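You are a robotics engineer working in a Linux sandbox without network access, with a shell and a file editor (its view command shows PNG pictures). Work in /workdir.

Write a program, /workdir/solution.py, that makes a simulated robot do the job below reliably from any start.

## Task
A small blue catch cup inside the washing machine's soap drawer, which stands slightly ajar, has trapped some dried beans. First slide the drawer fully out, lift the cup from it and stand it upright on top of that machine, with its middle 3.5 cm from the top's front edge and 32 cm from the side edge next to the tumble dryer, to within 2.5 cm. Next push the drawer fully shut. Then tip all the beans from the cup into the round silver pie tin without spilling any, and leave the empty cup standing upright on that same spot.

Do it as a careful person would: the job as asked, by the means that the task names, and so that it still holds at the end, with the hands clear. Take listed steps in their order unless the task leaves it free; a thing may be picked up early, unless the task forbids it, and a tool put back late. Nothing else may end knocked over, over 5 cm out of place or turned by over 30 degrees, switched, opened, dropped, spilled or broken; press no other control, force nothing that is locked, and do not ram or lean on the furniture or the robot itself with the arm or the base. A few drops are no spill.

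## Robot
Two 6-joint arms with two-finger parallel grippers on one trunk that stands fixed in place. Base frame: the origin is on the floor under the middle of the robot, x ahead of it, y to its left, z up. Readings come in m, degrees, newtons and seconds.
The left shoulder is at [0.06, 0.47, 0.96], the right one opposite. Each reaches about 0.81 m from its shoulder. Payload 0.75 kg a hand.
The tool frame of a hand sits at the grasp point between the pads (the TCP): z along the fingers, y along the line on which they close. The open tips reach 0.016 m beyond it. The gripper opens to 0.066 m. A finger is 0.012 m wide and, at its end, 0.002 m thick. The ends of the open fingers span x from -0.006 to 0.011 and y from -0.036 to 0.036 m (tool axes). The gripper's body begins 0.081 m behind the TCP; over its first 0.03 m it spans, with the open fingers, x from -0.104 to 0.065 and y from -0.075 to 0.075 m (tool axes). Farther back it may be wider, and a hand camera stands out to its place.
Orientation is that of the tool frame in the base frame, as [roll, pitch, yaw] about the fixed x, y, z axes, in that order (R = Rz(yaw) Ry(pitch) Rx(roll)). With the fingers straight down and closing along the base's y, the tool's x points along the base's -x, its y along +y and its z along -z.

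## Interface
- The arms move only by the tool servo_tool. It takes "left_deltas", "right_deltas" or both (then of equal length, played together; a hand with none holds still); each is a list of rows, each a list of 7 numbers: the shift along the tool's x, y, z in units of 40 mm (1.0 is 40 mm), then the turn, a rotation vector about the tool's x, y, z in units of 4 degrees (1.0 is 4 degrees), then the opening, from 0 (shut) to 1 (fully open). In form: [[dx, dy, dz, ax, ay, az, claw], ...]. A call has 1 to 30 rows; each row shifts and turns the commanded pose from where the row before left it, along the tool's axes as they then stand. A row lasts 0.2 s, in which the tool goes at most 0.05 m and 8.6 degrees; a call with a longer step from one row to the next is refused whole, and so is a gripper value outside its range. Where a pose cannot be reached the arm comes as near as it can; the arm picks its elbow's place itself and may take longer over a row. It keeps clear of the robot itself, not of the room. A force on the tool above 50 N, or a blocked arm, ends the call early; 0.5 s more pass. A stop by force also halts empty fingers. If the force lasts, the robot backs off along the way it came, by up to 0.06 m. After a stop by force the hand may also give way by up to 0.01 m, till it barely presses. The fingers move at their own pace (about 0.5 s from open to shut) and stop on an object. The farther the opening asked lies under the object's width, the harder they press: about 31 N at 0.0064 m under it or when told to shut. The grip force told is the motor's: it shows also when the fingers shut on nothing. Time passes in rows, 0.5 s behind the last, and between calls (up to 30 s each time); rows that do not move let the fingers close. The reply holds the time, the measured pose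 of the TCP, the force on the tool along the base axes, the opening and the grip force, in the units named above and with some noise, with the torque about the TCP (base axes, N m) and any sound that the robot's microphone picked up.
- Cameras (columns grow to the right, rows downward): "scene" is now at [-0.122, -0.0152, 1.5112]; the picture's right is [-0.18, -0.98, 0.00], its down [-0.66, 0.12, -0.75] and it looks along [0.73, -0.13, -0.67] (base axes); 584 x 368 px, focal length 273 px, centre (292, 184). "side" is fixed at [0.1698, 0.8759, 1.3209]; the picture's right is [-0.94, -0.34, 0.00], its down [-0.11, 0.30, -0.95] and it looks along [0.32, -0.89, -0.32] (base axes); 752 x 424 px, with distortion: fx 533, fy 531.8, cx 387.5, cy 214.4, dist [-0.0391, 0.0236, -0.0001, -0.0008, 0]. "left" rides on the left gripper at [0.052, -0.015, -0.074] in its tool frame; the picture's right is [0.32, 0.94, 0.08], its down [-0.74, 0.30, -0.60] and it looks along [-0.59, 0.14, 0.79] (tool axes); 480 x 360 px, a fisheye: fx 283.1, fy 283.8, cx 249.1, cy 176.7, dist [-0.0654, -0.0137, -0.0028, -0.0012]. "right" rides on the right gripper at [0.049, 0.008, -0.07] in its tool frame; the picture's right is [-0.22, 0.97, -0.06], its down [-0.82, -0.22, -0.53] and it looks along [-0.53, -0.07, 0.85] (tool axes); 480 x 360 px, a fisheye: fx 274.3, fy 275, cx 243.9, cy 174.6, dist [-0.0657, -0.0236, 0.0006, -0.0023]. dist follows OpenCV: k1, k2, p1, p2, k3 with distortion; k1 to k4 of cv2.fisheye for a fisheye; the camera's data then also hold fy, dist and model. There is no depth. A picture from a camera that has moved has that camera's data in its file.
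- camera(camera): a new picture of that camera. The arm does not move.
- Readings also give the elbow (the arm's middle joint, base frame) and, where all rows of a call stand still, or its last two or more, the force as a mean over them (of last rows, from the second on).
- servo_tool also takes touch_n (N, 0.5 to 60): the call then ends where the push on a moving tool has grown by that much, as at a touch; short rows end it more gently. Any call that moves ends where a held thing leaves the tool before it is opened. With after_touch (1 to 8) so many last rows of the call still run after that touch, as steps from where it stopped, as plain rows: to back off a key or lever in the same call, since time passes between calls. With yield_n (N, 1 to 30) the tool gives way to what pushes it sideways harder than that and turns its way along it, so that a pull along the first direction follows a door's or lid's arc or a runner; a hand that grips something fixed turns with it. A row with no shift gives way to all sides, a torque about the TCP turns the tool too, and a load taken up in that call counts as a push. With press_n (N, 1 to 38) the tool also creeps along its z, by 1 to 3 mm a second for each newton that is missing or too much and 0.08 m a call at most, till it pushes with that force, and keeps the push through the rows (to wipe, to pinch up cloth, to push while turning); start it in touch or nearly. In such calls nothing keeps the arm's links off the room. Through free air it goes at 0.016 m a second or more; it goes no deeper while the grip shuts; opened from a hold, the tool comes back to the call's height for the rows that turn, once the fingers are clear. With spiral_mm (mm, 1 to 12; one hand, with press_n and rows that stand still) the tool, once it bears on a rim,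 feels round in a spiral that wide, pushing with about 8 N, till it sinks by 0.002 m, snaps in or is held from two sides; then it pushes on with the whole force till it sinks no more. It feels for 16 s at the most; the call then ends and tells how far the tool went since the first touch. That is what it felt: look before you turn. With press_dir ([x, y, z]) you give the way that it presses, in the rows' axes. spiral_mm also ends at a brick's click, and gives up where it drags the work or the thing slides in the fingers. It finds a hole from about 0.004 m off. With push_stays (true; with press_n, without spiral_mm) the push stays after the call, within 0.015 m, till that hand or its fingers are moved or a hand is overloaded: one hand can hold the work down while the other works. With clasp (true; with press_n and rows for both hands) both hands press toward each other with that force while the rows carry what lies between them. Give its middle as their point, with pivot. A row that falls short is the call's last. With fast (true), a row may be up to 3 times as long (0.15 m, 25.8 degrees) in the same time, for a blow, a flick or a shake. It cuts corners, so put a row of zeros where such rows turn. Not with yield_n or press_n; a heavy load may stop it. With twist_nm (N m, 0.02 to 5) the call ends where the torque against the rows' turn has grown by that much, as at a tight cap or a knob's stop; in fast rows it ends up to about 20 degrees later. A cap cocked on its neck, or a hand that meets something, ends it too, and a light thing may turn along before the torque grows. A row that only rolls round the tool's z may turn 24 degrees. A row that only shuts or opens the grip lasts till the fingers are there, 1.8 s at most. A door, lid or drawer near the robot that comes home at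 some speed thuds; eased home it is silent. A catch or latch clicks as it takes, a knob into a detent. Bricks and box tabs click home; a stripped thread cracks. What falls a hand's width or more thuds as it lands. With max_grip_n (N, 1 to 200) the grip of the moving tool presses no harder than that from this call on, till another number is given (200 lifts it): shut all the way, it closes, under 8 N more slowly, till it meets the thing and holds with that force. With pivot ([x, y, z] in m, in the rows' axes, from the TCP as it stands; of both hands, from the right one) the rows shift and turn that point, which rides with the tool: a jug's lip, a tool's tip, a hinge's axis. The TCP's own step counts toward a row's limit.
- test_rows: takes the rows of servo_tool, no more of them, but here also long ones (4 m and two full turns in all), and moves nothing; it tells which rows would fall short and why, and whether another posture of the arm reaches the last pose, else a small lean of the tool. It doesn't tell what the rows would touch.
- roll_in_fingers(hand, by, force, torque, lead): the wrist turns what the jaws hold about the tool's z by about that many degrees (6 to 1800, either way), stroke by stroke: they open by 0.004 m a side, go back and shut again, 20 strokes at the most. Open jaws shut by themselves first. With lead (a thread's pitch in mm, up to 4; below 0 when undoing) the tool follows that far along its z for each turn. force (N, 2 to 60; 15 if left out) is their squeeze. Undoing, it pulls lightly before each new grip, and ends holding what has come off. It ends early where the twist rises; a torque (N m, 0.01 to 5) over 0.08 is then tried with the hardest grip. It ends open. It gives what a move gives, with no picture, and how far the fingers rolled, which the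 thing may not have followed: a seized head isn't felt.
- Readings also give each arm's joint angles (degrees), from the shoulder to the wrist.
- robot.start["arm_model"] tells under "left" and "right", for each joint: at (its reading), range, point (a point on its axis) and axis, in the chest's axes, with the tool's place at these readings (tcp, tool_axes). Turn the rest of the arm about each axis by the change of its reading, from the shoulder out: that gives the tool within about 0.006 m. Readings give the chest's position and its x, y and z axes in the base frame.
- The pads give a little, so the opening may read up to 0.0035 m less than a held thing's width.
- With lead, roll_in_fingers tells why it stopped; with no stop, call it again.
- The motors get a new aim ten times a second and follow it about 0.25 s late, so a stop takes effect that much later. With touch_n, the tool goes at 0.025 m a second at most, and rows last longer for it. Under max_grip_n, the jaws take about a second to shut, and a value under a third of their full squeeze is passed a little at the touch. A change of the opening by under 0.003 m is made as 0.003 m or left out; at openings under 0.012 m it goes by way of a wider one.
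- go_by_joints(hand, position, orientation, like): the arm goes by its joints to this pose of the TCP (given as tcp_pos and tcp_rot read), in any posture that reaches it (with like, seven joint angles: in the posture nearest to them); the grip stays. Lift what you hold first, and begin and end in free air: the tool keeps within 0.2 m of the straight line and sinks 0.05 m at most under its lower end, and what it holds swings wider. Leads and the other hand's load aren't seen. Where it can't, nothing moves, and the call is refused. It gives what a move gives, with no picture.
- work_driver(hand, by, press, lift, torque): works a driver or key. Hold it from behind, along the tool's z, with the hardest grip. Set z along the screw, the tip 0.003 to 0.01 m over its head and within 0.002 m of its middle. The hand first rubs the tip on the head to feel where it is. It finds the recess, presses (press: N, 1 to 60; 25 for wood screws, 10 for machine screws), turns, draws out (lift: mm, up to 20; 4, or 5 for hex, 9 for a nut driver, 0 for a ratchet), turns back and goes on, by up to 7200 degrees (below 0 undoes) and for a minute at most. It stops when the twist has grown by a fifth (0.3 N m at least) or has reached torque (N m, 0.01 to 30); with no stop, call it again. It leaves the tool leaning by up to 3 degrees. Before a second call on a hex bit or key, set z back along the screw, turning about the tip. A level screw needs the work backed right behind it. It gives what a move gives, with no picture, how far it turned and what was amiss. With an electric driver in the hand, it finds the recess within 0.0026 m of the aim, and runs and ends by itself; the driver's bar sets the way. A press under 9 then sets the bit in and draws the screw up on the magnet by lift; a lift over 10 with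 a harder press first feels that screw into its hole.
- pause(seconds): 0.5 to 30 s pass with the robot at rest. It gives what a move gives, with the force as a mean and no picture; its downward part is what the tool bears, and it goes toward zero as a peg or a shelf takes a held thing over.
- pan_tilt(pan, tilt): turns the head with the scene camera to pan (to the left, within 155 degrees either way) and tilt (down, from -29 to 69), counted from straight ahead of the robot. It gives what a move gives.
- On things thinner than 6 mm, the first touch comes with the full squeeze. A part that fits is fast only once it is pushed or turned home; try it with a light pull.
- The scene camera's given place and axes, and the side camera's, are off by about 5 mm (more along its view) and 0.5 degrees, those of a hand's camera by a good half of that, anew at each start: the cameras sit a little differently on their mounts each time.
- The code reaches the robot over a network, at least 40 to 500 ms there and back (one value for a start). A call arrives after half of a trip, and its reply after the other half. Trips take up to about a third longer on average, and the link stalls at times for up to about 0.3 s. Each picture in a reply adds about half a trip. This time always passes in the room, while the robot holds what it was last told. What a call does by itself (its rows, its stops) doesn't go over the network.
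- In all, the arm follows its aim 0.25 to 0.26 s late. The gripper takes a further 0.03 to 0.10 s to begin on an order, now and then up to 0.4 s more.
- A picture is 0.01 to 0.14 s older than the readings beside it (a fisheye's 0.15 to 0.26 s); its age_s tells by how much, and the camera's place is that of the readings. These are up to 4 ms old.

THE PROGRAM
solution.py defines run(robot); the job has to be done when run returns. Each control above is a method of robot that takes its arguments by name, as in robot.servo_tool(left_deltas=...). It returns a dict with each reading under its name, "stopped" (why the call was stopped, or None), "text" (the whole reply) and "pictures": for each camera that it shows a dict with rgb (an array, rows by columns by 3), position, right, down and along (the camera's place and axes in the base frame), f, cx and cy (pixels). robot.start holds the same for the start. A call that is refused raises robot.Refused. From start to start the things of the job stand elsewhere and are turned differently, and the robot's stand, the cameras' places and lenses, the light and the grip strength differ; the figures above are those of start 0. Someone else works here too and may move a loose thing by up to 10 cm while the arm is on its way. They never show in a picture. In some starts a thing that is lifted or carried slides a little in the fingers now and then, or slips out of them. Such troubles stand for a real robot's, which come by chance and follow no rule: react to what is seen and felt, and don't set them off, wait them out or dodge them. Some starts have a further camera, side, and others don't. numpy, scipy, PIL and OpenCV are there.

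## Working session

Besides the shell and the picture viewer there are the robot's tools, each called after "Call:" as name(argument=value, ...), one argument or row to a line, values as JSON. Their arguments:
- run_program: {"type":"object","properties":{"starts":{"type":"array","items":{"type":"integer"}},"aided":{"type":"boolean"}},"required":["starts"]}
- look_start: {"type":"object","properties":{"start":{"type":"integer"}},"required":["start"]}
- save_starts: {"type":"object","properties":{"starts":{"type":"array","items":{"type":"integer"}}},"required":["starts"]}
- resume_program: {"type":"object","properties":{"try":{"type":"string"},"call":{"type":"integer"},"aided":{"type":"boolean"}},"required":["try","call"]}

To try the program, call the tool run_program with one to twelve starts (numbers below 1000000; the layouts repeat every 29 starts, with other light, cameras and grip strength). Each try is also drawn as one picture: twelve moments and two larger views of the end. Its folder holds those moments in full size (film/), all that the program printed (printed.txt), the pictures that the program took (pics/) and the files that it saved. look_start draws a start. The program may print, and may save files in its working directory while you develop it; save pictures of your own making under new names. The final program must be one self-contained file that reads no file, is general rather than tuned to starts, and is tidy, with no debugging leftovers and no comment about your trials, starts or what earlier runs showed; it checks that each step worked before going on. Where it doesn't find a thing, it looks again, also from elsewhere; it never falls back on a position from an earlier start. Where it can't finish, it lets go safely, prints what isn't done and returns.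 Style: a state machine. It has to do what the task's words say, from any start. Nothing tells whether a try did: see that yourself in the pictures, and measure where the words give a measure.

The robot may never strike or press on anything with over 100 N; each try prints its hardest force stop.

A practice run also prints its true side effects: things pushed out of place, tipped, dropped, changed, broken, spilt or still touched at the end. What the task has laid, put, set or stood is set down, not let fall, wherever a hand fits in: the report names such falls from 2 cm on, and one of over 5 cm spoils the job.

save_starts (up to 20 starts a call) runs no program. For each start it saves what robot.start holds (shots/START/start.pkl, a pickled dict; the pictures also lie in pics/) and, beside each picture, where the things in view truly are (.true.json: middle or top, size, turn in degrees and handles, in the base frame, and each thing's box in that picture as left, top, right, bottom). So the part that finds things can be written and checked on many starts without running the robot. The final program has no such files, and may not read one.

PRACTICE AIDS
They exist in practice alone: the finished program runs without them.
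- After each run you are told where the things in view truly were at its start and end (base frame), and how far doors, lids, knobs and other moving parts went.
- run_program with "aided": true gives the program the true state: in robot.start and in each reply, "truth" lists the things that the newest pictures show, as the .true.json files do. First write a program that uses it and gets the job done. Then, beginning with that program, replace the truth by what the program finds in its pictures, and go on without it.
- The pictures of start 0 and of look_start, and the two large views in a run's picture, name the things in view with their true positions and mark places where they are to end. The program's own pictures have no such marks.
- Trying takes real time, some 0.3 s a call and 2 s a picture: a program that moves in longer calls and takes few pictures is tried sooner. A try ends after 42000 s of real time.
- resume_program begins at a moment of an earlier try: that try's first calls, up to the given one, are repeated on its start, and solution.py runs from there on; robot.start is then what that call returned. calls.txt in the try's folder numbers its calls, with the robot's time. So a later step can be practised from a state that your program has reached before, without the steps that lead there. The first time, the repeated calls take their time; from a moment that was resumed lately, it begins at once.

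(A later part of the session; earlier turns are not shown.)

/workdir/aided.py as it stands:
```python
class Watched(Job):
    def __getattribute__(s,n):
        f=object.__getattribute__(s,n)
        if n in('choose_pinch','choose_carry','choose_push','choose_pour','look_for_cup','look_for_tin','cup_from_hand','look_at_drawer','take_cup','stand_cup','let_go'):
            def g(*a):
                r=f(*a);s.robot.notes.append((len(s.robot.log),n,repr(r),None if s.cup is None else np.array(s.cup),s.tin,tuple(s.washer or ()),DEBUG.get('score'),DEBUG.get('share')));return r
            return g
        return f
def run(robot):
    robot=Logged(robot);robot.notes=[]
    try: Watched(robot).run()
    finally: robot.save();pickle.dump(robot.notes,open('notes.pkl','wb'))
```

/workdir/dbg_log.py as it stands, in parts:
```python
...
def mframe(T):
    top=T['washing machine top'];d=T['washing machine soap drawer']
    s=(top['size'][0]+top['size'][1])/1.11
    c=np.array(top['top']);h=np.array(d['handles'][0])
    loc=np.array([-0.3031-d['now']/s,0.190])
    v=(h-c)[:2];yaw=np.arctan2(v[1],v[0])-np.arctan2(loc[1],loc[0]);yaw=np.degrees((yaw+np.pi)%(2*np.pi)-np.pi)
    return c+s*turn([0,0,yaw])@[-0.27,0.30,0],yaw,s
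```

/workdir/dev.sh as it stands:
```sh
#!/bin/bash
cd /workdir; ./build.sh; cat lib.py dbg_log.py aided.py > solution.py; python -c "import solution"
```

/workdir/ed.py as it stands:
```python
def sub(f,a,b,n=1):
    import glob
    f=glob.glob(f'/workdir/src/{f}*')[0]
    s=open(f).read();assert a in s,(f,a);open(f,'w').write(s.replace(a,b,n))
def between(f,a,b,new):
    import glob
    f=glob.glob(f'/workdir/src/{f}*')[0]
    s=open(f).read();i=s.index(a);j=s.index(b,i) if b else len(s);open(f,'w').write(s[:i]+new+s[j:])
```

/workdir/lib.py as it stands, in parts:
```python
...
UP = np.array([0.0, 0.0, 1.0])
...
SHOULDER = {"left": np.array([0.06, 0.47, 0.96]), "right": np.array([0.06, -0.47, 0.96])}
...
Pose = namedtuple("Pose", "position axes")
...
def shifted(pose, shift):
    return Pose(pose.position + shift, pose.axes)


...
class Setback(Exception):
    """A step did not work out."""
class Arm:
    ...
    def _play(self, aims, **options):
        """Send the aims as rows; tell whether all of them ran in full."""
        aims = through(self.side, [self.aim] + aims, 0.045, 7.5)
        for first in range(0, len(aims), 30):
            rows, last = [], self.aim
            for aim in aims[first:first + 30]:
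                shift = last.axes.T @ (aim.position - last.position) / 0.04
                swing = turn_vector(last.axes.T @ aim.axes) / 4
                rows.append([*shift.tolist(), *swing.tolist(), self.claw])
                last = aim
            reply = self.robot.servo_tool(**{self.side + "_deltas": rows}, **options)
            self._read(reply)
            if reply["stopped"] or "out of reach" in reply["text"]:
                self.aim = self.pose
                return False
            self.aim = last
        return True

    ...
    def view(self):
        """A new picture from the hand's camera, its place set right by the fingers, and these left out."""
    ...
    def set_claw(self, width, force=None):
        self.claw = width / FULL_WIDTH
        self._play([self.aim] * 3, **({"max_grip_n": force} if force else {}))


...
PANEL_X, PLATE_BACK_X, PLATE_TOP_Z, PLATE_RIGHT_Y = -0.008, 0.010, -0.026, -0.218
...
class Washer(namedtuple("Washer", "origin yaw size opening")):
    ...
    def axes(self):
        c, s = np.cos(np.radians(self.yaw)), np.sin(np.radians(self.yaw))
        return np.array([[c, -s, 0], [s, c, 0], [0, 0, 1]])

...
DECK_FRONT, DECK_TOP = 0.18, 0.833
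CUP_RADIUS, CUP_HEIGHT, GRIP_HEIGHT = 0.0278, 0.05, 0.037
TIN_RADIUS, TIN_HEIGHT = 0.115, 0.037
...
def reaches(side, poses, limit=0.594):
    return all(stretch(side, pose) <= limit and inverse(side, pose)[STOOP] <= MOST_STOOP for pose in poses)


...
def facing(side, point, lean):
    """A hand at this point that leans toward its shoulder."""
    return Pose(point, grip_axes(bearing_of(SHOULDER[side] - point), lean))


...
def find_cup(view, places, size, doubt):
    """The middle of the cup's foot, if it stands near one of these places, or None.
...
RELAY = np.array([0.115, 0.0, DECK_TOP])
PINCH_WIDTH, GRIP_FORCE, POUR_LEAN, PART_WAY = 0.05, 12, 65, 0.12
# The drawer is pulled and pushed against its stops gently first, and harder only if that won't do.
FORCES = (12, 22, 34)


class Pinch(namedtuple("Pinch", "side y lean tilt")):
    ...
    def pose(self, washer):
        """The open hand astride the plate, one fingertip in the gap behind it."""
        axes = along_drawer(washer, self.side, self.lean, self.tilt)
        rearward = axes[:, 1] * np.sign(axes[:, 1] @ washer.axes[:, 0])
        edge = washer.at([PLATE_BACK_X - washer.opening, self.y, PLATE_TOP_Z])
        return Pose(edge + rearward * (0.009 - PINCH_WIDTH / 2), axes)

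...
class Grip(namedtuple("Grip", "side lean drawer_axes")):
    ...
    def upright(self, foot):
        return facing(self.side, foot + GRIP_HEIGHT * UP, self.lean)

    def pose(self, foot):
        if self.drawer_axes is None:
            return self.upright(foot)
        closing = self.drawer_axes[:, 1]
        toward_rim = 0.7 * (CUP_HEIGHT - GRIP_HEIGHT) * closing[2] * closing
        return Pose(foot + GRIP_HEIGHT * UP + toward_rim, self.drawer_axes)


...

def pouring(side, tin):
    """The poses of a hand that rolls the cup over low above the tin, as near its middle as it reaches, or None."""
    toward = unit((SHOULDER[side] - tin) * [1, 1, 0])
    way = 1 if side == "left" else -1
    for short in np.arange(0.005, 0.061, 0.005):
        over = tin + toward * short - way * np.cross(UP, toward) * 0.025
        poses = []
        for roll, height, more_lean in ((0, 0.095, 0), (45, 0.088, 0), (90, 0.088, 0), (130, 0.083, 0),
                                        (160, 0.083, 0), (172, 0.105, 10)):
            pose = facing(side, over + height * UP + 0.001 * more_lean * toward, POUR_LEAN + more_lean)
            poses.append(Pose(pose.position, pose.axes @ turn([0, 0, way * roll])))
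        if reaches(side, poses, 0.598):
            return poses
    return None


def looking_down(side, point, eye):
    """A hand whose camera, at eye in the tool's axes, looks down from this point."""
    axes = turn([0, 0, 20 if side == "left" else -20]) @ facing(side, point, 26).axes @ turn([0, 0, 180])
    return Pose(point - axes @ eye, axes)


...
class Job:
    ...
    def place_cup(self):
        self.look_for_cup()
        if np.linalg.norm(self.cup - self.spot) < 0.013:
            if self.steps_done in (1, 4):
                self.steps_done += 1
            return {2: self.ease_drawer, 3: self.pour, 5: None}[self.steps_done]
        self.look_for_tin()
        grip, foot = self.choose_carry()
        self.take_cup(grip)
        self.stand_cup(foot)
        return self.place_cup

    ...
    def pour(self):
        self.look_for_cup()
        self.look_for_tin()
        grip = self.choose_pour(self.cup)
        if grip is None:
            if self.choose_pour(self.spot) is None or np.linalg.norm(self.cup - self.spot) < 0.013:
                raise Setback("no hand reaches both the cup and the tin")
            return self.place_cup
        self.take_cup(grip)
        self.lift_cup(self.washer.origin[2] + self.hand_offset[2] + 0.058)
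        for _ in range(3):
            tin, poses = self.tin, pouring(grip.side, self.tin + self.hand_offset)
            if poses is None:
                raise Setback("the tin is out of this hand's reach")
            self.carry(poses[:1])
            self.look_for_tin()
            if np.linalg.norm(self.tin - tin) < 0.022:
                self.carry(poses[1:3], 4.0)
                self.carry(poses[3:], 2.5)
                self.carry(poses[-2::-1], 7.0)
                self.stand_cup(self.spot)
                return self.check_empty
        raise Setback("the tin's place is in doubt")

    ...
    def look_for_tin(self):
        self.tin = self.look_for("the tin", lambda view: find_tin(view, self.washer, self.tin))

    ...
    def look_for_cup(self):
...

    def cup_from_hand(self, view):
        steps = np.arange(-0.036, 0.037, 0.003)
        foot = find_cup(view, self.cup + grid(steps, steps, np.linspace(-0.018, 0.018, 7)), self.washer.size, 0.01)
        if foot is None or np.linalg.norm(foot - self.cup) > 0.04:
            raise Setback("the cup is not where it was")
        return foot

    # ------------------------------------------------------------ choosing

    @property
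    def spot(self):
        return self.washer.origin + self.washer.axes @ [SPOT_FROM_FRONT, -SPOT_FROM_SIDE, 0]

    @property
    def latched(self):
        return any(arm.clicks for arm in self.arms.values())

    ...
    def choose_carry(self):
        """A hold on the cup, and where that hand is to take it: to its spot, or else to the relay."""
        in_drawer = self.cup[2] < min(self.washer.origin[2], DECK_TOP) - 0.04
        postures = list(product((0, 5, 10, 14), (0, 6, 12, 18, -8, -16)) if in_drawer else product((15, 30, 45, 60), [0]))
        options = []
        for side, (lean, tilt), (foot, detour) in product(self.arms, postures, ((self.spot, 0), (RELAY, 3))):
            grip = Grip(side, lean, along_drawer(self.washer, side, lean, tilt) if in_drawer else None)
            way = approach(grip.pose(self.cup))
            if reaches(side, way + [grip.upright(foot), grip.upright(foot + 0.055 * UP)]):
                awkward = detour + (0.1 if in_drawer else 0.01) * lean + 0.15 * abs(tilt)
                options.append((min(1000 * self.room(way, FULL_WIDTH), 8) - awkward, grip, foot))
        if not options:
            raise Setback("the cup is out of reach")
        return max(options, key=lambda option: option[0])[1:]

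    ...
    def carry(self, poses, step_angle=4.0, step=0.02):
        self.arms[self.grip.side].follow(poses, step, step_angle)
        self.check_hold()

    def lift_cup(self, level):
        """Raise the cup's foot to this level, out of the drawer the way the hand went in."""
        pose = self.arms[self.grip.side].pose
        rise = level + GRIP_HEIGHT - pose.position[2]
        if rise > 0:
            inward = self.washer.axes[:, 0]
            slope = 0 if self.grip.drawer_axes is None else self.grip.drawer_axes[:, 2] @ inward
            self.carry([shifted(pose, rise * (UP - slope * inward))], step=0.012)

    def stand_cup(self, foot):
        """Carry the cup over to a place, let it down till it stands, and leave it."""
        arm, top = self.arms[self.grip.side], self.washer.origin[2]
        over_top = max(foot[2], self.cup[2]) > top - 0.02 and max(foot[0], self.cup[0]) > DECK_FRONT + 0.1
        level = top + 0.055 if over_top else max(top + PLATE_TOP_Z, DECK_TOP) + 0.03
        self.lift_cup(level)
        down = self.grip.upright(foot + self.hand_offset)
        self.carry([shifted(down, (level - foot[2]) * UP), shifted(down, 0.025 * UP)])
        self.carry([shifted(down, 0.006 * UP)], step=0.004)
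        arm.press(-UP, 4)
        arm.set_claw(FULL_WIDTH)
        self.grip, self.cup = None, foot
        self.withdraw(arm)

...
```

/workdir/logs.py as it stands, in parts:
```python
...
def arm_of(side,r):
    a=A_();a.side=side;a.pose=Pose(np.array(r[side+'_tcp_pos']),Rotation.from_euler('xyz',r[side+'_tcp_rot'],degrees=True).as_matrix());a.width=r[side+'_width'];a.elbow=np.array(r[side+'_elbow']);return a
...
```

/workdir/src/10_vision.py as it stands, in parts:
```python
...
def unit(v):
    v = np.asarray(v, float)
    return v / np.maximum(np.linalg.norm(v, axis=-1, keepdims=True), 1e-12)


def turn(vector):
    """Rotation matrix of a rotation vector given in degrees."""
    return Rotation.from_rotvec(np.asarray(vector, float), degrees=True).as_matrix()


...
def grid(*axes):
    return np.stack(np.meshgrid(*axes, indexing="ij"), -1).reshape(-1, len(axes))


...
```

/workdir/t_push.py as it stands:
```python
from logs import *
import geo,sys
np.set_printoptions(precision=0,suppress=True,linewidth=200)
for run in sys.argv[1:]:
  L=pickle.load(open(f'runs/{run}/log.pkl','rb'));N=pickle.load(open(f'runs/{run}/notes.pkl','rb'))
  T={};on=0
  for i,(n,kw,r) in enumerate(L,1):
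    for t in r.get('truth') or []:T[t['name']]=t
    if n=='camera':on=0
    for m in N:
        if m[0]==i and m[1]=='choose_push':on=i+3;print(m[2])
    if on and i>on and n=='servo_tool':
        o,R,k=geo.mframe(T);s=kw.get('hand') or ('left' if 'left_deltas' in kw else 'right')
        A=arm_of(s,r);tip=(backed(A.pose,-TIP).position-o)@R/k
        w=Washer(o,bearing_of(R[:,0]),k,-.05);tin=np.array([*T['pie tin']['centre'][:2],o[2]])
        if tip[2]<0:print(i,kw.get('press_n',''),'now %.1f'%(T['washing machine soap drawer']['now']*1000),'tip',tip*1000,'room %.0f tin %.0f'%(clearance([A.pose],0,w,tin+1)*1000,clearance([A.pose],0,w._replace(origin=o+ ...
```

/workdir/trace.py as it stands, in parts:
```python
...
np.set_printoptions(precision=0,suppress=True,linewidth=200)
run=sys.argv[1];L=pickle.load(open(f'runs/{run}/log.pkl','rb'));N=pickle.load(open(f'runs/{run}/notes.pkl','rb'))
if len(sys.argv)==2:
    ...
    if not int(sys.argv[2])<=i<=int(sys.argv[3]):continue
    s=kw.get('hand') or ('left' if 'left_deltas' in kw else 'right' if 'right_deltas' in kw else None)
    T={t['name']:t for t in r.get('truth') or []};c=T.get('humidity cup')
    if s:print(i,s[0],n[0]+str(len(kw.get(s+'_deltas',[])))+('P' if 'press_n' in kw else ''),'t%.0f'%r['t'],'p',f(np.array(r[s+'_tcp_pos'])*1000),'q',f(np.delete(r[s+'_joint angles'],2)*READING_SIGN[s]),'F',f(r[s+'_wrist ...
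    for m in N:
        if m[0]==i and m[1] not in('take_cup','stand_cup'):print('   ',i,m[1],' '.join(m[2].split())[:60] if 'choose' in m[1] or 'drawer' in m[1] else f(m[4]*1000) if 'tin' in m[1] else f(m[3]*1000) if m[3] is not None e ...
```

```bash
cd /workdir
cat > t_grasp.py <<'E'
from logs import *
import sys,geo,glob
f=lambda v:','.join('%d'%round(x*1000) for x in v)
for d in sorted(sum([glob.glob(f'runs/{p}*') for p in sys.argv[1:]],[])):
  L=pickle.load(open(d+'/log.pkl','rb'));N=pickle.load(open(d+'/notes.pkl','rb'));out=[]
  def cup(i):
    for t in L[i-1][2].get('truth') or []:
      if t['name']=='humidity cup':return np.array(t['centre'])
  for m in N:
    if m[1]=='take_cup':
      i=m[0]
      while L[i-1][0]!='servo_tool' or 'max_grip_n' not in L[i-1][1]:i-=1
      s='left' if 'left_deltas' in L[i-1][1] else 'right';j=i+1
      while L[j-1][0]=='camera':j+=1
      a,b=arm_of(s,L[i-1][2]),arm_of(s,L[j-1][2])
      try:out.append(f"{s[0]} w{a.width*1000:.0f}>{b.width*1000:.0f} mv{f((cup(i)-cup(i-2))@a.pose.axes[:,1:2])} dz{(a.pose.position-cup(i))[2]*1000:.0f}>{(b.pose.position-cup(j))[2]*1000:.0f}")
      except TypeError:out.append('?')
  print(d[5:].replace('_start','/'),' | '.join(out))
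E
python t_grasp.py 016 017 018; python trace.py 018_start1016 143 147 | cut -c1-120
```

```text
016/13 l w54>54 mv-3 dz12>11 | r w52>52 mv-4 dz13>13 | r w52>52 mv1 dz11>10
016/20 l w53>53 mv2 dz9>9 | r w51>51 mv1 dz13>13 | r w51>51 mv-1 dz17>17
016/3 l w53>53 mv5 dz7>7 | r w51>51 mv0 dz17>16 | r w50>50 mv-1 dz10>10
016/6 l w52>52 mv5 dz10>9 | r w50>50 mv-4 dz4>4 | r w50>50 mv-1 dz3>3
016/8 r w54>54 mv-2 dz7>7 | r w52>52 mv2 dz5>5
016/9 l w53>53 mv-1 dz11>10 | r w52>52 mv-1 dz11>11 | l w52>52 mv-5 dz0>-1
017/0 l w55>55 mv-1 dz12>14 | r w53>53 mv1 dz11>12 | l w52>52 mv-1 dz16>16
017/11 l w53>53 mv0 dz8>8 | r w52>52 mv-2 dz14>14 | r w52>52 mv0 dz13>13
017/12 r w53>53 mv2 dz12>12 | r w51>51 mv-2 dz2>2
017/14 l w52>52 mv-4 dz14>14 | r w52>52 mv-1 dz13>12 | l w50>50 mv-2 dz8>9
017/16 l w52>52 mv1 dz9>8 | r w51>51 mv1 dz15>15 | r w47>47 mv-1 dz10>10
017/17 l w53>53 mv-2 dz12>13 | r w51>51 mv0 dz12>12 | r w50>50 mv-1 dz1>1
017/18 l w55>55 mv0 dz13>14 | r w53>53 mv-1 dz15>15 | r w52>52 mv2 dz15>15
017/7 r w54>54 mv1 dz16>16 | r w51>51 mv-2 dz20>20
018/1016 l w55>55 mv-1 dz9>10 | r w53>53 mv1 dz14>14 | l w53>53 mv-1 dz-1>-1 | r w53>53 mv3 dz12>12
018/1017 l w55>55 mv1 dz12>12 | l w55>55 mv0 dz14>14 | l w52>52 mv0 dz12>12
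018/1025 r w53>53 mv1 dz14>14 | r w51>51 mv0 dz14>14
018/1041 r w53>53 mv-1 dz14>13 | r w51>51 mv2 dz11>10 | r w53>53 mv-1 dz14>13
018/1042 l w59>22 mv6 dz19>74 | l w58>54 mv8 dz19>21 | r w53>53 mv0 dz14>14 | r w52>51 mv-1 dz7>8
018/1043 l w54>54 mv0 dz11>11 | r w53>53 mv0 dz15>15 | r w52>52 mv-3 dz12>12
018/19 r w55>55 mv-1 dz7>7 | r w53>53 mv0 dz8>28 | r w54>54 mv-3 dz11>10
018/21 r w54>54 mv-2 dz10>11 | r w52>52 mv2 dz8>10
018/22 l w52>52 mv-6 dz13>12 | r w52>52 mv2 dz16>15 | r w52>52 mv-1 dz22>22
018/23 r w54>54 mv2 dz16>16 | r w53>53 mv-1 dz13>13
018/24 r w57>57 mv-5 dz14>14 | r w51>51 mv0 dz12>13
018/25 l w54>54 mv2 dz9>9 | r w52>52 mv1 dz10>10 | r w51>51 mv-1 dz7>7
143 l g0 t241 p 696 169 935 q -25 43 71 -2 2 156 F -20 9 1 w53 cup 697 169 947 126  
144 l g0 t243 p 696 168 935 q -25 43 70 -9 2 139 F -15 5 2 w53 cup 698 172 945 112  
145 l g0 t244 p 697 169 935 q -25 43 70 -10 2 113 F -1 0 -7 w53 cup 698 175 943 92  
146 l g0 t245 p 697 169 935 q -25 43 70 -8 2 86 F 4 -2 -9 w53 cup 697 175 940 70  
147 l g0 t247 p 697 170 935 q -25 43 70 -5 3 57 F 3 -2 -9 w53 cup 695 174 937 47  
```

```bash
cd /workdir && cat > t_pourz.py <<'E'
from logs import *
import sys,geo,glob
out=[]
for d in sorted(sum([glob.glob(f'runs/{p}*') for p in sys.argv[1:]],[])):
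  L=pickle.load(open(d+'/log.pkl','rb'));N=pickle.load(open(d+'/notes.pkl','rb'));T={};rows=[]
  W=[m[5] for m in N if m[5]][-1]
  for i,(n,kw,r) in enumerate(L,1):
    now={t['name']:t for t in r.get('truth') or []};T.update(now)
    s=kw.get('hand') or ('left' if 'left_deltas' in kw else 'right' if 'right_deltas' in kw else None)
    if s and 'humidity cup' in now and 65<now['humidity cup']['tilt']<115:
        a=arm_of(s,r);top=T['washing machine top']['top'][2];c=np.array(now['humidity cup']['centre'])
        rows.append((abs(now['humidity cup']['tilt']-82),s[0],a.pose.position[2]-W[0][2],W[0][2]-top,c[2]-top,np.linalg.norm((c-T['pie tin']['centre'])[:2])))
  if rows:r=min(rows);out.append(f"{d[5:].replace('_start','/')} {r[1]} read{r[2]*1000:.0f} toperr{r[3]*1000:.0f} cup{r[4]*1000:.0f} off{r[5]*1000:.0f}")
print('\n'.join(' || '.join(out[i:i+2]) for i in range(0,len(out),2)))
E
python t_pourz.py 015 016 017 018
```

```text
015/27 r read85 toperr-3 cup83 off25 || 015/28 r read90 toperr-1 cup88 off34
015/33 r read71 toperr3 cup80 off45 || 015/5 r read76 toperr4 cup83 off8
016/13 r read83 toperr0 cup83 off30 || 016/20 r read89 toperr-5 cup79 off43
016/3 r read76 toperr2 cup76 off37 || 016/6 r read80 toperr-2 cup83 off58
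016/8 r read67 toperr10 cup83 off24 || 016/9 l read80 toperr-1 cup88 off31
017/0 l read87 toperr3 cup85 off38 || 017/11 r read84 toperr3 cup84 off34
017/12 r read83 toperr-6 cup82 off37 || 017/14 l read91 toperr-4 cup88 off35
017/16 r read89 toperr-5 cup87 off52 || 017/17 r read79 toperr-4 cup80 off31
017/18 r read86 toperr1 cup83 off33 || 017/7 r read97 toperr-2 cup88 off49
018/1016 l read73 toperr1 cup80 off33 || 018/1017 l read84 toperr6 cup89 off38
018/1025 r read80 toperr6 cup83 off36 || 018/1041 r read85 toperr2 cup86 off32
018/1042 r read88 toperr-5 cup87 off37 || 018/1043 r read92 toperr-2 cup89 off36
018/19 r read87 toperr-3 cup82 off54 || 018/21 r read84 toperr-1 cup83 off31
018/22 r read101 toperr-4 cup90 off36 || 018/23 r read87 toperr0 cup85 off39
018/24 r read87 toperr-0 cup84 off42 || 018/25 r read85 toperr1 cup89 off32
```

```bash
cd /workdir && python - <<'E'
from ed import *
sub('70','''PINCH_WIDTH, GRIP_FORCE, POUR_LEAN, PART_WAY = 0.05, 12, 65, 0.12
''','''PINCH_WIDTH, GRIP_FORCE, POUR_LEAN, PART_WAY = 0.05, 12, 65, 0.12
# The cup's foot travels so high over the machine that it clears the tin even if the cup slides in the fingers.
CARRY_HEIGHT = 0.075
''')
between('70','def pouring','def looking_down','''def pouring(side, tin):
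    """The poses that roll the cup over low above the tin, as near its middle as the hand reaches, and back; or None."""
    toward = unit((SHOULDER[side] - tin) * [1, 1, 0])
    way, high = 1 if side == "left" else -1, CARRY_HEIGHT + GRIP_HEIGHT
    for short in np.arange(0.005, 0.061, 0.005):
        over = tin + toward * short - way * np.cross(UP, toward) * 0.025
        poses = []
        for roll, height, more_lean in ((0, high, 0), (45, 0.095, 0), (90, 0.091, 0), (130, 0.086, 0), (160, 0.085, 0),
                                        (172, 0.105, 10), (90, high, 3), (0, high, 0)):
            pose = facing(side, over + height * UP + 0.001 * more_lean * toward, POUR_LEAN + more_lean)
            poses.append(Pose(pose.position, pose.axes @ turn([0, 0, way * roll])))
        if reaches(side, poses, 0.598):
            return poses
    return None


''')
sub('70','''        self.lift_cup(self.washer.origin[2] + self.hand_offset[2] + 0.058)
''','''        self.lift_cup(self.washer.origin[2] + CARRY_HEIGHT)
        if self.cup_sag() > 0.012:
            raise Setback("the cup has slid in the fingers")
''')
sub('70','''                self.carry(poses[3:], 2.5)
                self.carry(poses[-2::-1], 7.0)
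''','''                self.carry(poses[3:6], 2.5)
                self.carry(poses[6:], 7.0)
''')
sub('70','rise = level + GRIP_HEIGHT - pose.position[2]','rise = level + GRIP_HEIGHT + self.hand_offset[2] - pose.position[2]')
sub('70','grip.upright(foot + 0.055 * UP)','grip.upright(foot + CARRY_HEIGHT * UP)')
sub('70','level = top + 0.055 if over_top else max(top + PLATE_TOP_Z, DECK_TOP) + 0.03','level = top + CARRY_HEIGHT if over_top else max(top + PLATE_TOP_Z, DECK_TOP) + 0.04')
sub('70','''        self.carry([shifted(down, (level - foot[2]) * UP), shifted(down, 0.025 * UP)])
        self.carry([shifted(down, 0.006 * UP)], step=0.004)
''','''        self.carry([shifted(down, (level - foot[2]) * UP), shifted(down, 0.033 * UP)])
        self.carry([shifted(down, (0.006 + max(self.cup_sag(), 0)) * UP)], step=0.004)
''')
sub('70','''    # ------------------------------------------------------------ choosing
''','''    def cup_sag(self):
        """How far the cup has slid down between the fingers, as far as the hand's camera can tell."""
        arm, steps = self.arms[self.grip.side], np.arange(-0.012, 0.013, 0.003)
        meant = arm.pose.position - GRIP_HEIGHT * UP
        foot = find_cup(arm.view(), meant + grid(steps, steps, np.arange(-0.027, 0.013, 0.003)), self.washer.size, 0.01)
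        return 0.0 if foot is None else min(meant[2] - foot[2], 0.027)

    # ------------------------------------------------------------ choosing
''')
sub('70','''        self.look_for_cup()
        if np.linalg.norm(self.cup - self.spot) < 0.013:
            if self.steps_done in (1, 4):
                self.steps_done += 1
            return {2: self.ease_drawer, 3: self.pour, 5: None}[self.steps_done]
        self.look_for_tin()
''','''        self.look_for_cup()
        self.look_for_tin()
        if np.linalg.norm(self.tin - self.spot) < TIN_RADIUS:
            raise Setback("the tin covers the cup's spot")
        if np.linalg.norm(self.cup - self.spot) < 0.013:
            if self.steps_done in (1, 4):
                self.steps_done += 1
            return {2: self.ease_drawer, 3: self.pour, 5: None}[self.steps_done]
''')
E
sed -i "s/'take_cup','stand_cup'/'take_cup','cup_sag','stand_cup'/" aided.py; ./dev.sh; python t_plan.py 2>&1 | cut -c1-170 | tail -32
```

```text
0 l (-0.068, 0, 22) 10 | l 0 -0 10 R | ('right', 15) l (-0.11, 0, 35, 35) 26 | ('l', 25, 10, 10) [ -13.   57. -150.] 0.6
1 l (-0.068, 0, 22) 10 | l 0 -0 10 R | ('right', 30) l (-0.11, 0, 35, 35) 27 | ('l', 25, 12, 10) [ -12.   62. -151.] 0.5
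2 l (-0.068, 0, 22) 10 | l 0 -0 10 R | ('left', 30) l (-0.11, 0, 35, 35) 15 | ('l', 25, 12, 10) [ -11.   68. -153.] 0.5
3 l (-0.068, 0, 22) 10 | l 0 -0 10 R | ('right', 15) l (-0.11, 0, 35, 35) 12 | ('r', 27, 22, 12) [ -15.   50. -146.] 0.6
4 l (-0.06, 0, 38) -3 | l 0 6 8 R | ('right', 15) l (-0.17, 0, 10, 45) 29 | ('r', 25, 14, 12) [ -17.   44. -144.] 0.6
5 l (-0.068, 15, 38) -3 | l 5 6 8 R | ('right', 15) l (-0.11, 0, 35, 55) 14 | ('r', 25, 22, 11) [ -14.   52. -148.] 0.6
6 l (-0.068, 0, 22) 10 | l 0 -0 10 R | ('right', 30) l (-0.11, 0, 35, 35) 27 | ('r', 56, 22, 12) [ -12.   62. -151.] 0.5
7 l (-0.068, 0, 22) 10 | r 5 0 9 S | ('right', 15) l (-0.11, 0, 35, 35) 27 | ('r', 25, 22, 11) [ -15.   49. -145.] 0.7
8 l (-0.06, 0, 38) -3 | r 0 6 12 S | ('right', 15) r (-0.11, 0, 35, 55) 27 | ('r', 25, 22, 11) [ -15.   49. -147.] 0.6
9 l (-0.068, 0, 22) 10 | l 0 -0 10 R | ('right', 15) l (-0.11, 0, 35, 35) 15 | ('l', 25, 11, 11) [ -13.   55. -149.] 0.6
10 l (-0.068, 0, 22) 10 | r 0 0 13 S | ('right', 15) l (-0.11, 0, 22, 35) 28 | ('r', 25, 22, 12) [ -17.   42. -143.] 0.7
11 l (-0.06, 15, 30) 9 | l 0 -0 10 R | ('right', 15) l (-0.11, 0, 35, 45) 25 | ('r', 25, 20, 11) [ -15.   51. -147.] 0.6
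12 l (-0.068, 0, 22) 10 | r 5 6 8 S | ('right', 15) l (-0.11, 0, 35, 35) 24 | ('r', 25, 22, 11) [ -16.   47. -145.] 0.7
13 l (-0.06, 0, 22) 9 | l 0 -0 10 R | ('right', 15) l (-0.11, 0, 35, 35) 27 | ('r', 25, 22, 11) [ -13.   58. -149.] 0.6
14 l (-0.068, 0, 22) 10 | l 0 -0 10 R | ('right', 15) l (-0.11, 0, 35, 35) 27 | ('l', 25, 11, 11) [ -12.   61. -151.] 0.5
15 l (-0.068, 0, 22) 10 | l 0 -0 10 R | ('right', 15) l (-0.11, 0, 22, 35) 29 | ('l', 25, 10, 10) [ -13.   56. -149.] 0.6
16 l (-0.06, 15, 30) 7 | l 0 -0 10 R | ('right', 15) l (-0.11, 0, 35, 45) 27 | ('r', 35, 18, 12) [ -14.   55. -148.] 0.6
17 l (-0.068, 0, 22) 10 | l 0 -0 10 R | ('right', 15) l (-0.11, 0, 35, 35) 14 | ('r', 25, 18, 12) [ -15.   49. -146.] 0.6
18 l (-0.068, 0, 22) 10 | l 0 -0 10 R | ('right', 15) l (-0.11, 0, 35, 35) 27 | ('r', 25, 19, 10) [ -14.   55. -148.] 0.7
19 l (-0.068, 0, 22) 9 | r 5 0 9 S | ('right', 15) l (-0.11, 0, 35, 35) 27 | ('r', 25, 21, 10) [ -14.   54. -148.] 0.7
20 l (-0.068, 0, 22) 10 | l 0 -0 10 R | ('right', 15) l (-0.11, 0, 35, 35) 27 | ('r', 35, 22, 12) [ -14.   53. -148.] 0.7
21 l (-0.06, 0, 30) 9 | r 0 0 13 S | ('right', 15) l (-0.11, 0, 35, 45) 21 | ('r', 25, 21, 10) [ -15.   49. -145.] 0.8
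22 l (-0.068, 0, 22) 10 | l 0 -0 10 R | ('right', 15) l (-0.11, 0, 22, 35) 26 | ('r', 25, 17, 11) [ -14.   53. -149.] 0.6
23 l (-0.068, 0, 22) 10 | r 0 0 13 S | ('right', 15) r (-0.11, 0, 35, 35) 27 | ('r', 25, 22, 11) [ -16.   46. -143.] 0.7
24 l (-0.06, 0, 22) 10 | r 5 6 8 S | ('right', 15) l (-0.11, 0, 35, 35) 13 | ('r', 25, 22, 11) [ -15.   48. -146.] 0.7
25 l (-0.06, 0, 38) 4 | l 0 -0 10 R | ('right', 15) l (-0.11, 0, 35, 45) 26 | ('r', 25, 20, 11) [ -15.   50. -146.] 0.7
26 l (-0.068, 0, 22) 10 | r 0 0 13 S | ('right', 15) r (-0.11, 0, 22, 35) 27 | ('r', 25, 22, 12) [ -18.   40. -141.] 0.7
27 l (-0.076, 0, 38) 4 | l 0 12 8 R | ('right', 15) r (-0.17, 25, 35, 45) 27 | ('r', 25, 11, 11) [ -17.   45. -142.] 0.5
28 l (-0.068, 0, 22) 10 | r 5 12 8 S | ('right', 15) l (-0.11, 0, 35, 35) 27 | ('r', 25, 21, 11) [ -15.   48. -145.] 0.7
```

Call:
run_program(
  starts=[19,1016,2005,2007,2009,2011],
  aided=true,
)

```text
start 19: the program ran to its end; ended at 258 s after 185 calls; force stops 0; side effects: none; picture: runs/019_start19/film.png
truly, at the start (base frame, m): washing machine soap drawer middle [0.506, 0.007, 0.789], slid to 0.0409 (shut 0.0, open 0.205); humidity cup middle [0.528, 0.052, 0.786], turned -179.0 degrees; washing machine top top [0.754, -0.177, 0.872], turned -89.0 degrees; pie tin middle [0.585, -0.004, 0.891], turned -95.0 degrees; washing machine program dial middle [0.458, -0.179, 0.796], turned to -0.0 degrees (shut 0.0, open 315.0); tumble dryer start button middle [0.436, 0.209, 0.78], slid to -0.0 (shut 0.0, open 0.002)
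truly, at the end (base frame, m): washing machine soap drawer middle [0.547, 0.008, 0.789], slid to -0.0 (shut 0.0, open 0.205); humidity cup middle [0.506, -0.193, 0.897], turned 136.0 degrees; washing machine top top [0.754, -0.177, 0.872], turned -89.0 degrees; pie tin middle [0.585, -0.004, 0.891], turned -95.0 degrees; tumble dryer program dial middle [0.421, 0.475, 0.796], turned to -0.0 degrees (shut 0.0, open 315.0); washing machine start button middle [0.473, -0.445, 0.78], slid to -0.0 (shut 0.0, open 0.002); tumble dryer power button middle [0.433, 0.316, 0.78], slid to -0.0 (shut 0.0, open 0.002); washing machine power button middle [0.47, -0.337, 0.78], slid to -0.0 (shut 0.0, open 0.002)
truly, parts that move: washing machine soap drawer slides from 0 (shut) to 205 (open) mm: 40.9 at the start, -0 to 204.5 on the way, -0 at the end; washing machine program dial turns from 0 (shut) to 315 (open) degrees: -0 at the start, -0 to -0 on the way, -0 at the end; tumble dryer start button slides from 0 (shut) to 2 (open) mm: -0 at the start, -0 to -0 on the way, -0 at the end; tumble dryer program dial turns from 0 (shut) to 315 (open) degrees: -0 at the start, -0 to -0 on the way, -0 at the end; tumble dryer power button slides from 0 (shut) to 2 (open) mm: -0 at the start, -0 to -0 on the way, -0 at the end; washing machine start button slides from 0 (shut) to 2 (open) mm: -0 at the start, -0 to -0 on the way, -0 at the end; washing machine power button slides from 0 (shut) to 2 (open) mm: -0 at the start, -0 to -0 on the way, -0 at the end; washing machine door turns from 0 (shut) to 130 (open) degrees: 0 at the start, 0 to 0 on the way, 0 at the end
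check_empty: the cup is not where it was
The job is done.

start 1016: the program ran to its end; ended at 347 s after 213 calls; force stops 0; side effects: none; picture: runs/019_start1016/film.png
truly, at the start (base frame, m): washing machine soap drawer middle [0.529, 0.142, 0.782], slid to 0.0409 (shut 0.0, open 0.204); humidity cup middle [0.555, 0.185, 0.779], turned 176.0 degrees; washing machine top top [0.758, -0.064, 0.864], turned -94.0 degrees; pie tin middle [0.684, 0.144, 0.883], turned 163.0 degrees; tumble dryer start button middle [0.478, 0.349, 0.773], slid to -0.0 (shut 0.0, open 0.002); washing machine start button middle [0.454, -0.304, 0.773], slid to -0.0 (shut 0.0, open 0.002)
truly, at the end (base frame, m): washing machine soap drawer middle [0.569, 0.139, 0.782], slid to -0.0 (shut 0.0, open 0.204); humidity cup middle [0.514, -0.058, 0.89], turned 150.0 degrees; washing machine top top [0.758, -0.064, 0.864], turned -94.0 degrees; pie tin middle [0.684, 0.144, 0.883], turned 163.0 degrees; tumble dryer program dial middle [0.487, 0.615, 0.789], turned to -0.0 degrees (shut 0.0, open 315.0); tumble dryer start button middle [0.478, 0.349, 0.773], slid to -0.0 (shut 0.0, open 0.002)
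truly, parts that move: washing machine soap drawer slides from 0 (shut) to 204 (open) mm: 40.9 at the start, -0 to 204.4 on the way, -0 at the end; tumble dryer start button slides from 0 (shut) to 2 (open) mm: -0 at the start, -0 to -0 on the way, -0 at the end; washing machine start button slides from 0 (shut) to 2 (open) mm: -0 at the start, -0 to -0 on the way, -0 at the end; tumble dryer program dial turns from 0 (shut) to 315 (open) degrees: -0 at the start, -0 to -0 on the way, -0 at the end; washing machine program dial turns from 0 (shut) to 315 (open) degrees: -0 at the start, -0 to -0 on the way, -0 at the end; washing machine power button slides from 0 (shut) to 2 (open) mm: -0 at the start, -0 to -0 on the way, -0 at the end; washing machine door turns from 0 (shut) to 130 (open) degrees: 0 at the start, 0 to 0 on the way, 0 at the end; tumble dryer power button slides from 0 (shut) to 2 (open) mm: -0 at the start, -0 to -0 on the way, -0 at the end
check_empty: the cup is not where it was
The job is done.

start 2005: the program ran to its end; ended at 360 s after 221 calls; force stops 0; side effects: none; picture: runs/019_start2005/film.png
truly, at the start (base frame, m): washing machine soap drawer middle [0.484, 0.048, 0.75], slid to 0.039 (shut 0.0, open 0.195); humidity cup middle [0.511, 0.087, 0.746], turned 173.0 degrees; washing machine top top [0.692, -0.16, 0.828], turned -97.0 degrees; pie tin middle [0.539, 0.053, 0.846], turned -86.0 degrees; washing machine program dial middle [0.412, -0.121, 0.756], turned to -0.0 degrees (shut 0.0, open 315.0); washing machine power button middle [0.402, -0.272, 0.741], slid to -0.0 (shut 0.0, open 0.002)
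truly, at the end (base frame, m): washing machine soap drawer middle [0.521, 0.043, 0.75], slid to 0.0011 (shut 0.0, open 0.195); humidity cup middle [0.459, -0.159, 0.853], turned 149.0 degrees; washing machine top top [0.692, -0.16, 0.828], turned -97.0 degrees; pie tin middle [0.539, 0.053, 0.846], turned -86.0 degrees; tumble dryer program dial middle [0.469, 0.501, 0.756], turned to -0.0 degrees (shut 0.0, open 315.0)
truly, parts that move: washing machine soap drawer slides from 0 (shut) to 195 (open) mm: 39 at the start, 1.1 to 195.1 on the way, 1.1 at the end; washing machine program dial turns from 0 (shut) to 315 (open) degrees: -0 at the start, -0 to -0 on the way, -0 at the end; washing machine power button slides from 0 (shut) to 2 (open) mm: -0 at the start, -0 to -0 on the way, -0 at the end; tumble dryer program dial turns from 0 (shut) to 315 (open) degrees: -0 at the start, -0 to -0 on the way, -0 at the end; washing machine start button slides from 0 (shut) to 2 (open) mm: -0 at the start, -0 to -0 on the way, -0 at the end; tumble dryer start button slides from 0 (shut) to 2 (open) mm: -0 at the start, -0 to -0 on the way, -0 at the end; tumble dryer power button slides from 0 (shut) to 2 (open) mm: -0 at the start, -0 to -0 on the way, -0 at the end; washing machine door turns from 0 (shut) to 130 (open) degrees: 0 at the start, 0 to 0 on the way, 0 at the end
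place_cup: the left hand was held up on its way
check_empty: the cup is not where it was
The job is done.

start 2007: the program ran to its end; ended at 415 s after 224 calls; force stops 0; side effects: none; picture: runs/019_start2007/film.png
truly, at the start (base frame, m): washing machine soap drawer middle [0.559, 0.098, 0.759], slid to 0.0392 (shut 0.0, open 0.196); humidity cup middle [0.577, 0.143, 0.755], turned -175.0 degrees; washing machine top top [0.807, -0.062, 0.837], turned -85.0 degrees; pie tin middle [0.653, 0.099, 0.856], turned -168.0 degrees; tumble dryer start button middle [0.48, 0.287, 0.75], slid to -0.0 (shut 0.0, open 0.002); washing machine program dial middle [0.524, -0.082, 0.766], turned to -0.0 degrees (shut 0.0, open 315.0)
truly, at the end (base frame, m): washing machine soap drawer middle [0.598, 0.101, 0.759], slid to -0.0 (shut 0.0, open 0.196); humidity cup middle [0.575, -0.106, 0.862], turned 142.0 degrees; washing machine top top [0.807, -0.062, 0.837], turned -85.0 degrees; pie tin middle [0.653, 0.099, 0.856], turned -168.0 degrees; tumble dryer program dial middle [0.449, 0.54, 0.766], turned to -0.0 degrees (shut 0.0, open 315.0); wash room light switch middle [0.49, -0.86, 1.203], turned to 50.0 degrees (shut 0.0, open 50.0)
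truly, parts that move: washing machine soap drawer slides from 0 (shut) to 196 (open) mm: 39.2 at the start, -0 to 195.8 on the way, -0 at the end; tumble dryer start button slides from 0 (shut) to 2 (open) mm: -0 at the start, -0 to -0 on the way, -0 at the end; washing machine program dial turns from 0 (shut) to 315 (open) degrees: -0 at the start, -0 to -0 on the way, -0 at the end; tumble dryer program dial turns from 0 (shut) to 315 (open) degrees: -0 at the start, -0 to -0 on the way, -0 at the end; tumble dryer power button slides from 0 (shut) to 2 (open) mm: -0 at the start, -0 to -0 on the way, -0 at the end; washing machine power button slides from 0 (shut) to 2 (open) mm: -0 at the start, -0 to -0 on the way, -0 at the end; washing machine door turns from 0 (shut) to 130 (open) degrees: 0 at the start, 0 to 0 on the way, 0 at the end; wash room light switch turns from 0 (shut) to 50 (open) degrees: 50 at the start, 50 to 50 on the way, 50 at the end
place_cup: the left hand was held up on its way
check_empty: the cup is not where it was
The job is done.

start 2009: the program ran to its end; ended at 208 s after 143 calls; force stops 0; side effects: none; picture: runs/019_start2009/film.png
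truly, at the start (base frame, m): washing machine soap drawer middle [0.564, -0.07, 0.763], slid to 0.04 (shut 0.0, open 0.2); humidity cup middle [0.591, -0.028, 0.76], turned 175.0 degrees; washing machine top top [0.787, -0.273, 0.844], turned -95.0 degrees; pie tin middle [0.625, -0.047, 0.862], turned 91.0 degrees; washing machine program dial middle [0.499, -0.246, 0.77], turned to -0.0 degrees (shut 0.0, open 315.0); tumble dryer start button middle [0.517, 0.134, 0.754], slid to -0.0 (shut 0.0, open 0.002)
truly, at the end (base frame, m): washing machine soap drawer middle [0.604, -0.073, 0.763], slid to 0.0005 (shut 0.0, open 0.2); humidity cup middle [0.55, -0.277, 0.869], turned 115.0 degrees; washing machine top top [0.787, -0.273, 0.844], turned -95.0 degrees; pie tin middle [0.625, -0.047, 0.862], turned 91.0 degrees; mason jar middle [0.588, -0.474, 0.921], turned -167.0 degrees
truly, parts that move: washing machine soap drawer slides from 0 (shut) to 200 (open) mm: 40 at the start, 0.5 to 200 on the way, 0.5 at the end; washing machine program dial turns from 0 (shut) to 315 (open) degrees: -0 at the start, -0 to -0 on the way, -0 at the end; tumble dryer start button slides from 0 (shut) to 2 (open) mm: -0 at the start, -0 to -0 on the way, -0 at the end; tumble dryer program dial turns from 0 (shut) to 315 (open) degrees: -0 at the start, -0 to -0 on the way, -0 at the end; washing machine power button slides from 0 (shut) to 2 (open) mm: -0 at the start, -0 to -0 on the way, -0 at the end; washing machine door turns from 0 (shut) to 130 (open) degrees: 0 at the start, 0 to 0 on the way, 0 at the end; tumble dryer power button slides from 0 (shut) to 2 (open) mm: -0 at the start, -0 to -0 on the way, -0 at the end; washing machine start button slides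 from 0 (shut) to 2 (open) mm: -0 at the start, -0 to -0 on the way, -0 at the end
The job is done.

start 2011: the program ran to its end; ended at 204 s after 142 calls; force stops 0; side effects: none; picture: runs/019_start2011/film.png
truly, at the start (base frame, m): washing machine soap drawer middle [0.496, -0.05, 0.748], slid to 0.0391 (shut 0.0, open 0.195); humidity cup middle [0.523, -0.009, 0.744], turned 175.0 degrees; washing machine top top [0.711, -0.252, 0.826], turned -95.0 degrees; pie tin middle [0.643, -0.073, 0.845], turned -95.0 degrees; washing machine program dial middle [0.43, -0.221, 0.755], turned to -0.0 degrees (shut 0.0, open 315.0); tumble dryer start button middle [0.453, 0.15, 0.739], slid to -0.0 (shut 0.0, open 0.002); washing machine power button middle [0.423, -0.372, 0.739], slid to -0.0 (shut 0.0, open 0.002); tumble dryer power button middle [0.463, 0.252, 0.739], slid to -0.0 (shut 0.0, open 0.002)
truly, at the end (base frame, m): washing machine soap drawer middle [0.535, -0.053, 0.748], slid to -0.0 (shut 0.0, open 0.195); humidity cup middle [0.475, -0.258, 0.851], turned 115.0 degrees; washing machine top top [0.711, -0.252, 0.826], turned -95.0 degrees; pie tin middle [0.643, -0.073, 0.845], turned -95.0 degrees; washing machine start button middle [0.413, -0.474, 0.739], slid to -0.0 (shut 0.0, open 0.002); tumble dryer program dial middle [0.47, 0.404, 0.755], turned to -0.0 degrees (shut 0.0, open 315.0); washing machine power button middle [0.423, -0.372, 0.739], slid to -0.0 (shut 0.0, open 0.002)
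truly, parts that move: washing machine soap drawer slides from 0 (shut) to 195 (open) mm: 39.1 at the start, -0 to 195.5 on the way, -0 at the end; washing machine program dial turns from 0 (shut) to 315 (open) degrees: -0 at the start, -0 to -0 on the way, -0 at the end; tumble dryer start button slides from 0 (shut) to 2 (open) mm: -0 at the start, -0 to -0 on the way, -0 at the end; washing machine power button slides from 0 (shut) to 2 (open) mm: -0 at the start, -0 to -0 on the way, -0 at the end; tumble dryer power button slides from 0 (shut) to 2 (open) mm: -0 at the start, -0 to -0 on the way, -0 at the end; tumble dryer program dial turns from 0 (shut) to 315 (open) degrees: -0 at the start, -0 to -0 on the way, -0 at the end; washing machine start button slides from 0 (shut) to 2 (open) mm: -0 at the start, -0 to -0 on the way, -0 at the end; washing machine door turns from 0 (shut) to 130 (open) degrees: 0 at the start, 0 to 0 on the way, 0 at the end
The job is done.
```

```bash
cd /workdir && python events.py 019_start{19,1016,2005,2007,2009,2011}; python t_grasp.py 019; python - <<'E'
import pickle,glob
from logs import *
for d in sorted(glob.glob('runs/019*')):
    N=pickle.load(open(d+'/notes.pkl','rb'))
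    print(d,[(m[0],round(float(m[2].replace('np.float64(','').rstrip(')'))*1000,1),round(float(m[6]),2)) for m in N if m[1]=='cup_sag'])
E
```

```text
019_start19 6:PINCH 27:CARRY 66:PUSH 80:POUR 143:cup(48,-35,0) 145:cup(24,-18,0) 148:LET_GO 157:CARRY 172:slide(2,1,10)
019_start1016 6:PINCH 27:CARRY 52:CARRY 88:PUSH 104:POUR 171:cup(47,-26,0) 176:LET_GO 185:CARRY
019_start2005 6:PINCH 27:CARRY 42:[ stopped in row 13 (left hand): the held thing left the tool; the comma ] 46:LET_GO 48:CARRY 73:CARRY 109:PUSH 122:POUR 182:cup(28,9,0) 183:cup(29,10,0) 187:LET_GO 196:CARRY
019_start2007 6:PINCH 27:CARRY 42:[ stopped in row 8 (left hand): the held thing left the tool; the comman ] 46:LET_GO 48:CARRY 73:CARRY 112:PUSH 125:POUR 148:slide(15,8,1) 182:cup(73,0,0) 187:LET_GO 196:CARRY
019_start2009 6:PINCH 27:CARRY 63:PUSH 77:POUR
019_start2011 6:PINCH 27:CARRY 66:PUSH 79:POUR
019/1016 l w55>55 mv-2 dz9>9 | r w53>53 mv1 dz9>9 | l w53>53 mv-2 dz-0>-1 | r w53>53 mv1 dz11>11
019/19 r w55>55 mv-2 dz14>14 | r w53>53 mv1 dz7>7 | r w53>53 mv-2 dz11>21
019/2005 l w54>25 mv1 dz15>154 | l w59>55 mv3 dz13>16 | r w51>51 mv0 dz13>13 | r w50>50 mv-1 dz6>7 | r w50>50 mv2 dz15>15
019/2007 l w52>25 mv4 dz9>89 | l w51>51 mv0 dz7>6 | r w53>53 mv-4 dz5>5 | r w50>50 mv1 dz3>3 | r w50>50 mv-1 dz7>7
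019/2009 r w54>54 mv-4 dz10>11 | r w53>53 mv1 dz4>3
019/2011 r w52>52 mv-1 dz14>14 | r w51>51 mv-4 dz15>15
runs/019_start1016 [(41, -1.2, 0.26), (66, 0.0, 0.29), (123, -4.3, 0.24), (157, -3.8, 0.24), (202, 1.8, 0.31)]
runs/019_start19 [(44, 4.0, 0.26), (97, -2.5, 0.23), (129, -2.7, 0.22), (174, 11.6, 0.3)]
runs/019_start2005 [(62, 5.8, 0.3), (87, 0.0, 0.32), (138, -2.8, 0.23), (170, -3.6, 0.22), (210, 3.0, 0.32)]
runs/019_start2007 [(62, -0.4, 0.29), (90, -2.4, 0.32), (143, -4.1, 0.23), (169, -5.8, 0.23), (213, -2.3, 0.28)]
runs/019_start2009 [(41, 1.7, 0.29), (93, -2.4, 0.24), (125, -1.7, 0.23)]
runs/019_start2011 [(44, 5.4, 0.25), (92, 0.3, 0.24), (124, 0.7, 0.24)]
```

```bash
cd /workdir && python trace.py 019_start2005 40 47 | cut -c1-250; python trace.py 019_start2005 57 60 | cut -c1-150;  python trace.py 019_start2007 40 43 | cut -c1-250; python t_push.py 019_start2005 019_start2009
```

```text
40 l s7 t66 p 357 109 761 q -51 36 97 1 39 46 F -6 9 6 w66 cup 357 106 746 0  
41 l s3 t68 p 357 108 761 q -51 36 97 1 39 46 F -5 8 3 w54 cup 358 106 746 0  
42 l s17 t72 p 343 108 900 q -52 20 94 1 58 45 F 3 -4 3 w25 cup 367 99 746 0 stopped in row 13 (left hand): the held thing left the tool; the commanded pose is now the measured one 
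43 l s3 t74 p 343 107 900 q -52 20 94 1 58 45 F 3 -4 3 w40 cup 367 99 746 0  
44 l s10 t77 p 339 112 980 q -52 14 88 1 69 45 F 2 -1 -10 w40 cup 367 99 746 0  
45 l s4 t78 p 334 115 1040 q -53 11 80 1 80 45 F 2 0 -8 w40 cup 367 99 746 0  
46 l g0 t80 p 286 469 1156 q 0 -22 93 0 109 0 F 11 -1 8 w40 cup 367 99 746 0  
    46 let_go 353 101 723
    47 look_for_cup 363 94 723
    57 cup_from_hand 363 94 723
58 l s7 t98 p 369 104 760 q -52 34 105 15 22 34 F -7 8 7 w66 cup 367 99 746 0  
59 l s3 t100 p 370 103 760 q -52 34 105 15 22 33 F -7 10 6 w59 cup 370 98 747 1  
60 l s17 t104 p 315 109 940 q -58 8 106 10 47 35 F 2 -1 -9 w55 cup 318 103 924 7  
40 l s7 t74 p 422 131 765 q -42 42 85 -5 50 48 F -6 6 7 w66 cup 422 129 755 0  
41 l s3 t76 p 423 130 764 q -42 42 85 -5 49 48 F 2 -2 5 w52 cup 426 129 755 0  
42 l s17 t79 p 423 130 844 q -42 34 83 -4 60 48 F -1 0 0 w25 cup 422 126 755 0 stopped in row 8 (left hand): the held thing left the tool; the commanded pose is now the measured one 
43 l s3 t81 p 423 130 844 q -42 34 83 -4 60 48 F -3 4 -1 w40 cup 422 126 755 0  
Push(side='left', y=-0.17, slant=0, first_lean=10, lean=45)
113  now 117.7 tip [-171. -176.  -56.] room 26 tin 26 [ 1. -2.  5.] [-68.  40.  84.  11.  52. -67.] 
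114  now 30.7 tip [ -39. -177.  -56.] room 38 tin 37 [-8. 11.  5.] [ -67.   48.   81.   62.   43. -104.] 
115 12 now 1.2 tip [  -9. -177.  -56.] room 8 tin 11 [-11.  14.   6.] [-64.  51.  76.  60.  43. -99.] click
Push(side='right', y=-0.11, slant=0, first_lean=35, lean=45)
67  now 120.6 tip [-172. -108.  -57.] room 58 tin 58 [-1.  3.  5.] [ 68.  39.  90. -46.  49. 103.] 
68  now 45.6 tip [ -52. -107.  -57.] room 52 tin 47 [-8. -8.  6.] [ 58.  48.  79. -59.  46. 102.] 
69 12 now 21.6 tip [ -28. -107.  -57.] room 28 tin 25 [-12. -16.   7.] [ 55.  50.  75. -58.  46.  98.] 
70 12 now 0.6 tip [  -7. -107.  -57.] room 7 tin 6 [-16. -19.   8.] [ 53.  52.  71. -56.  46.  94.] click
```

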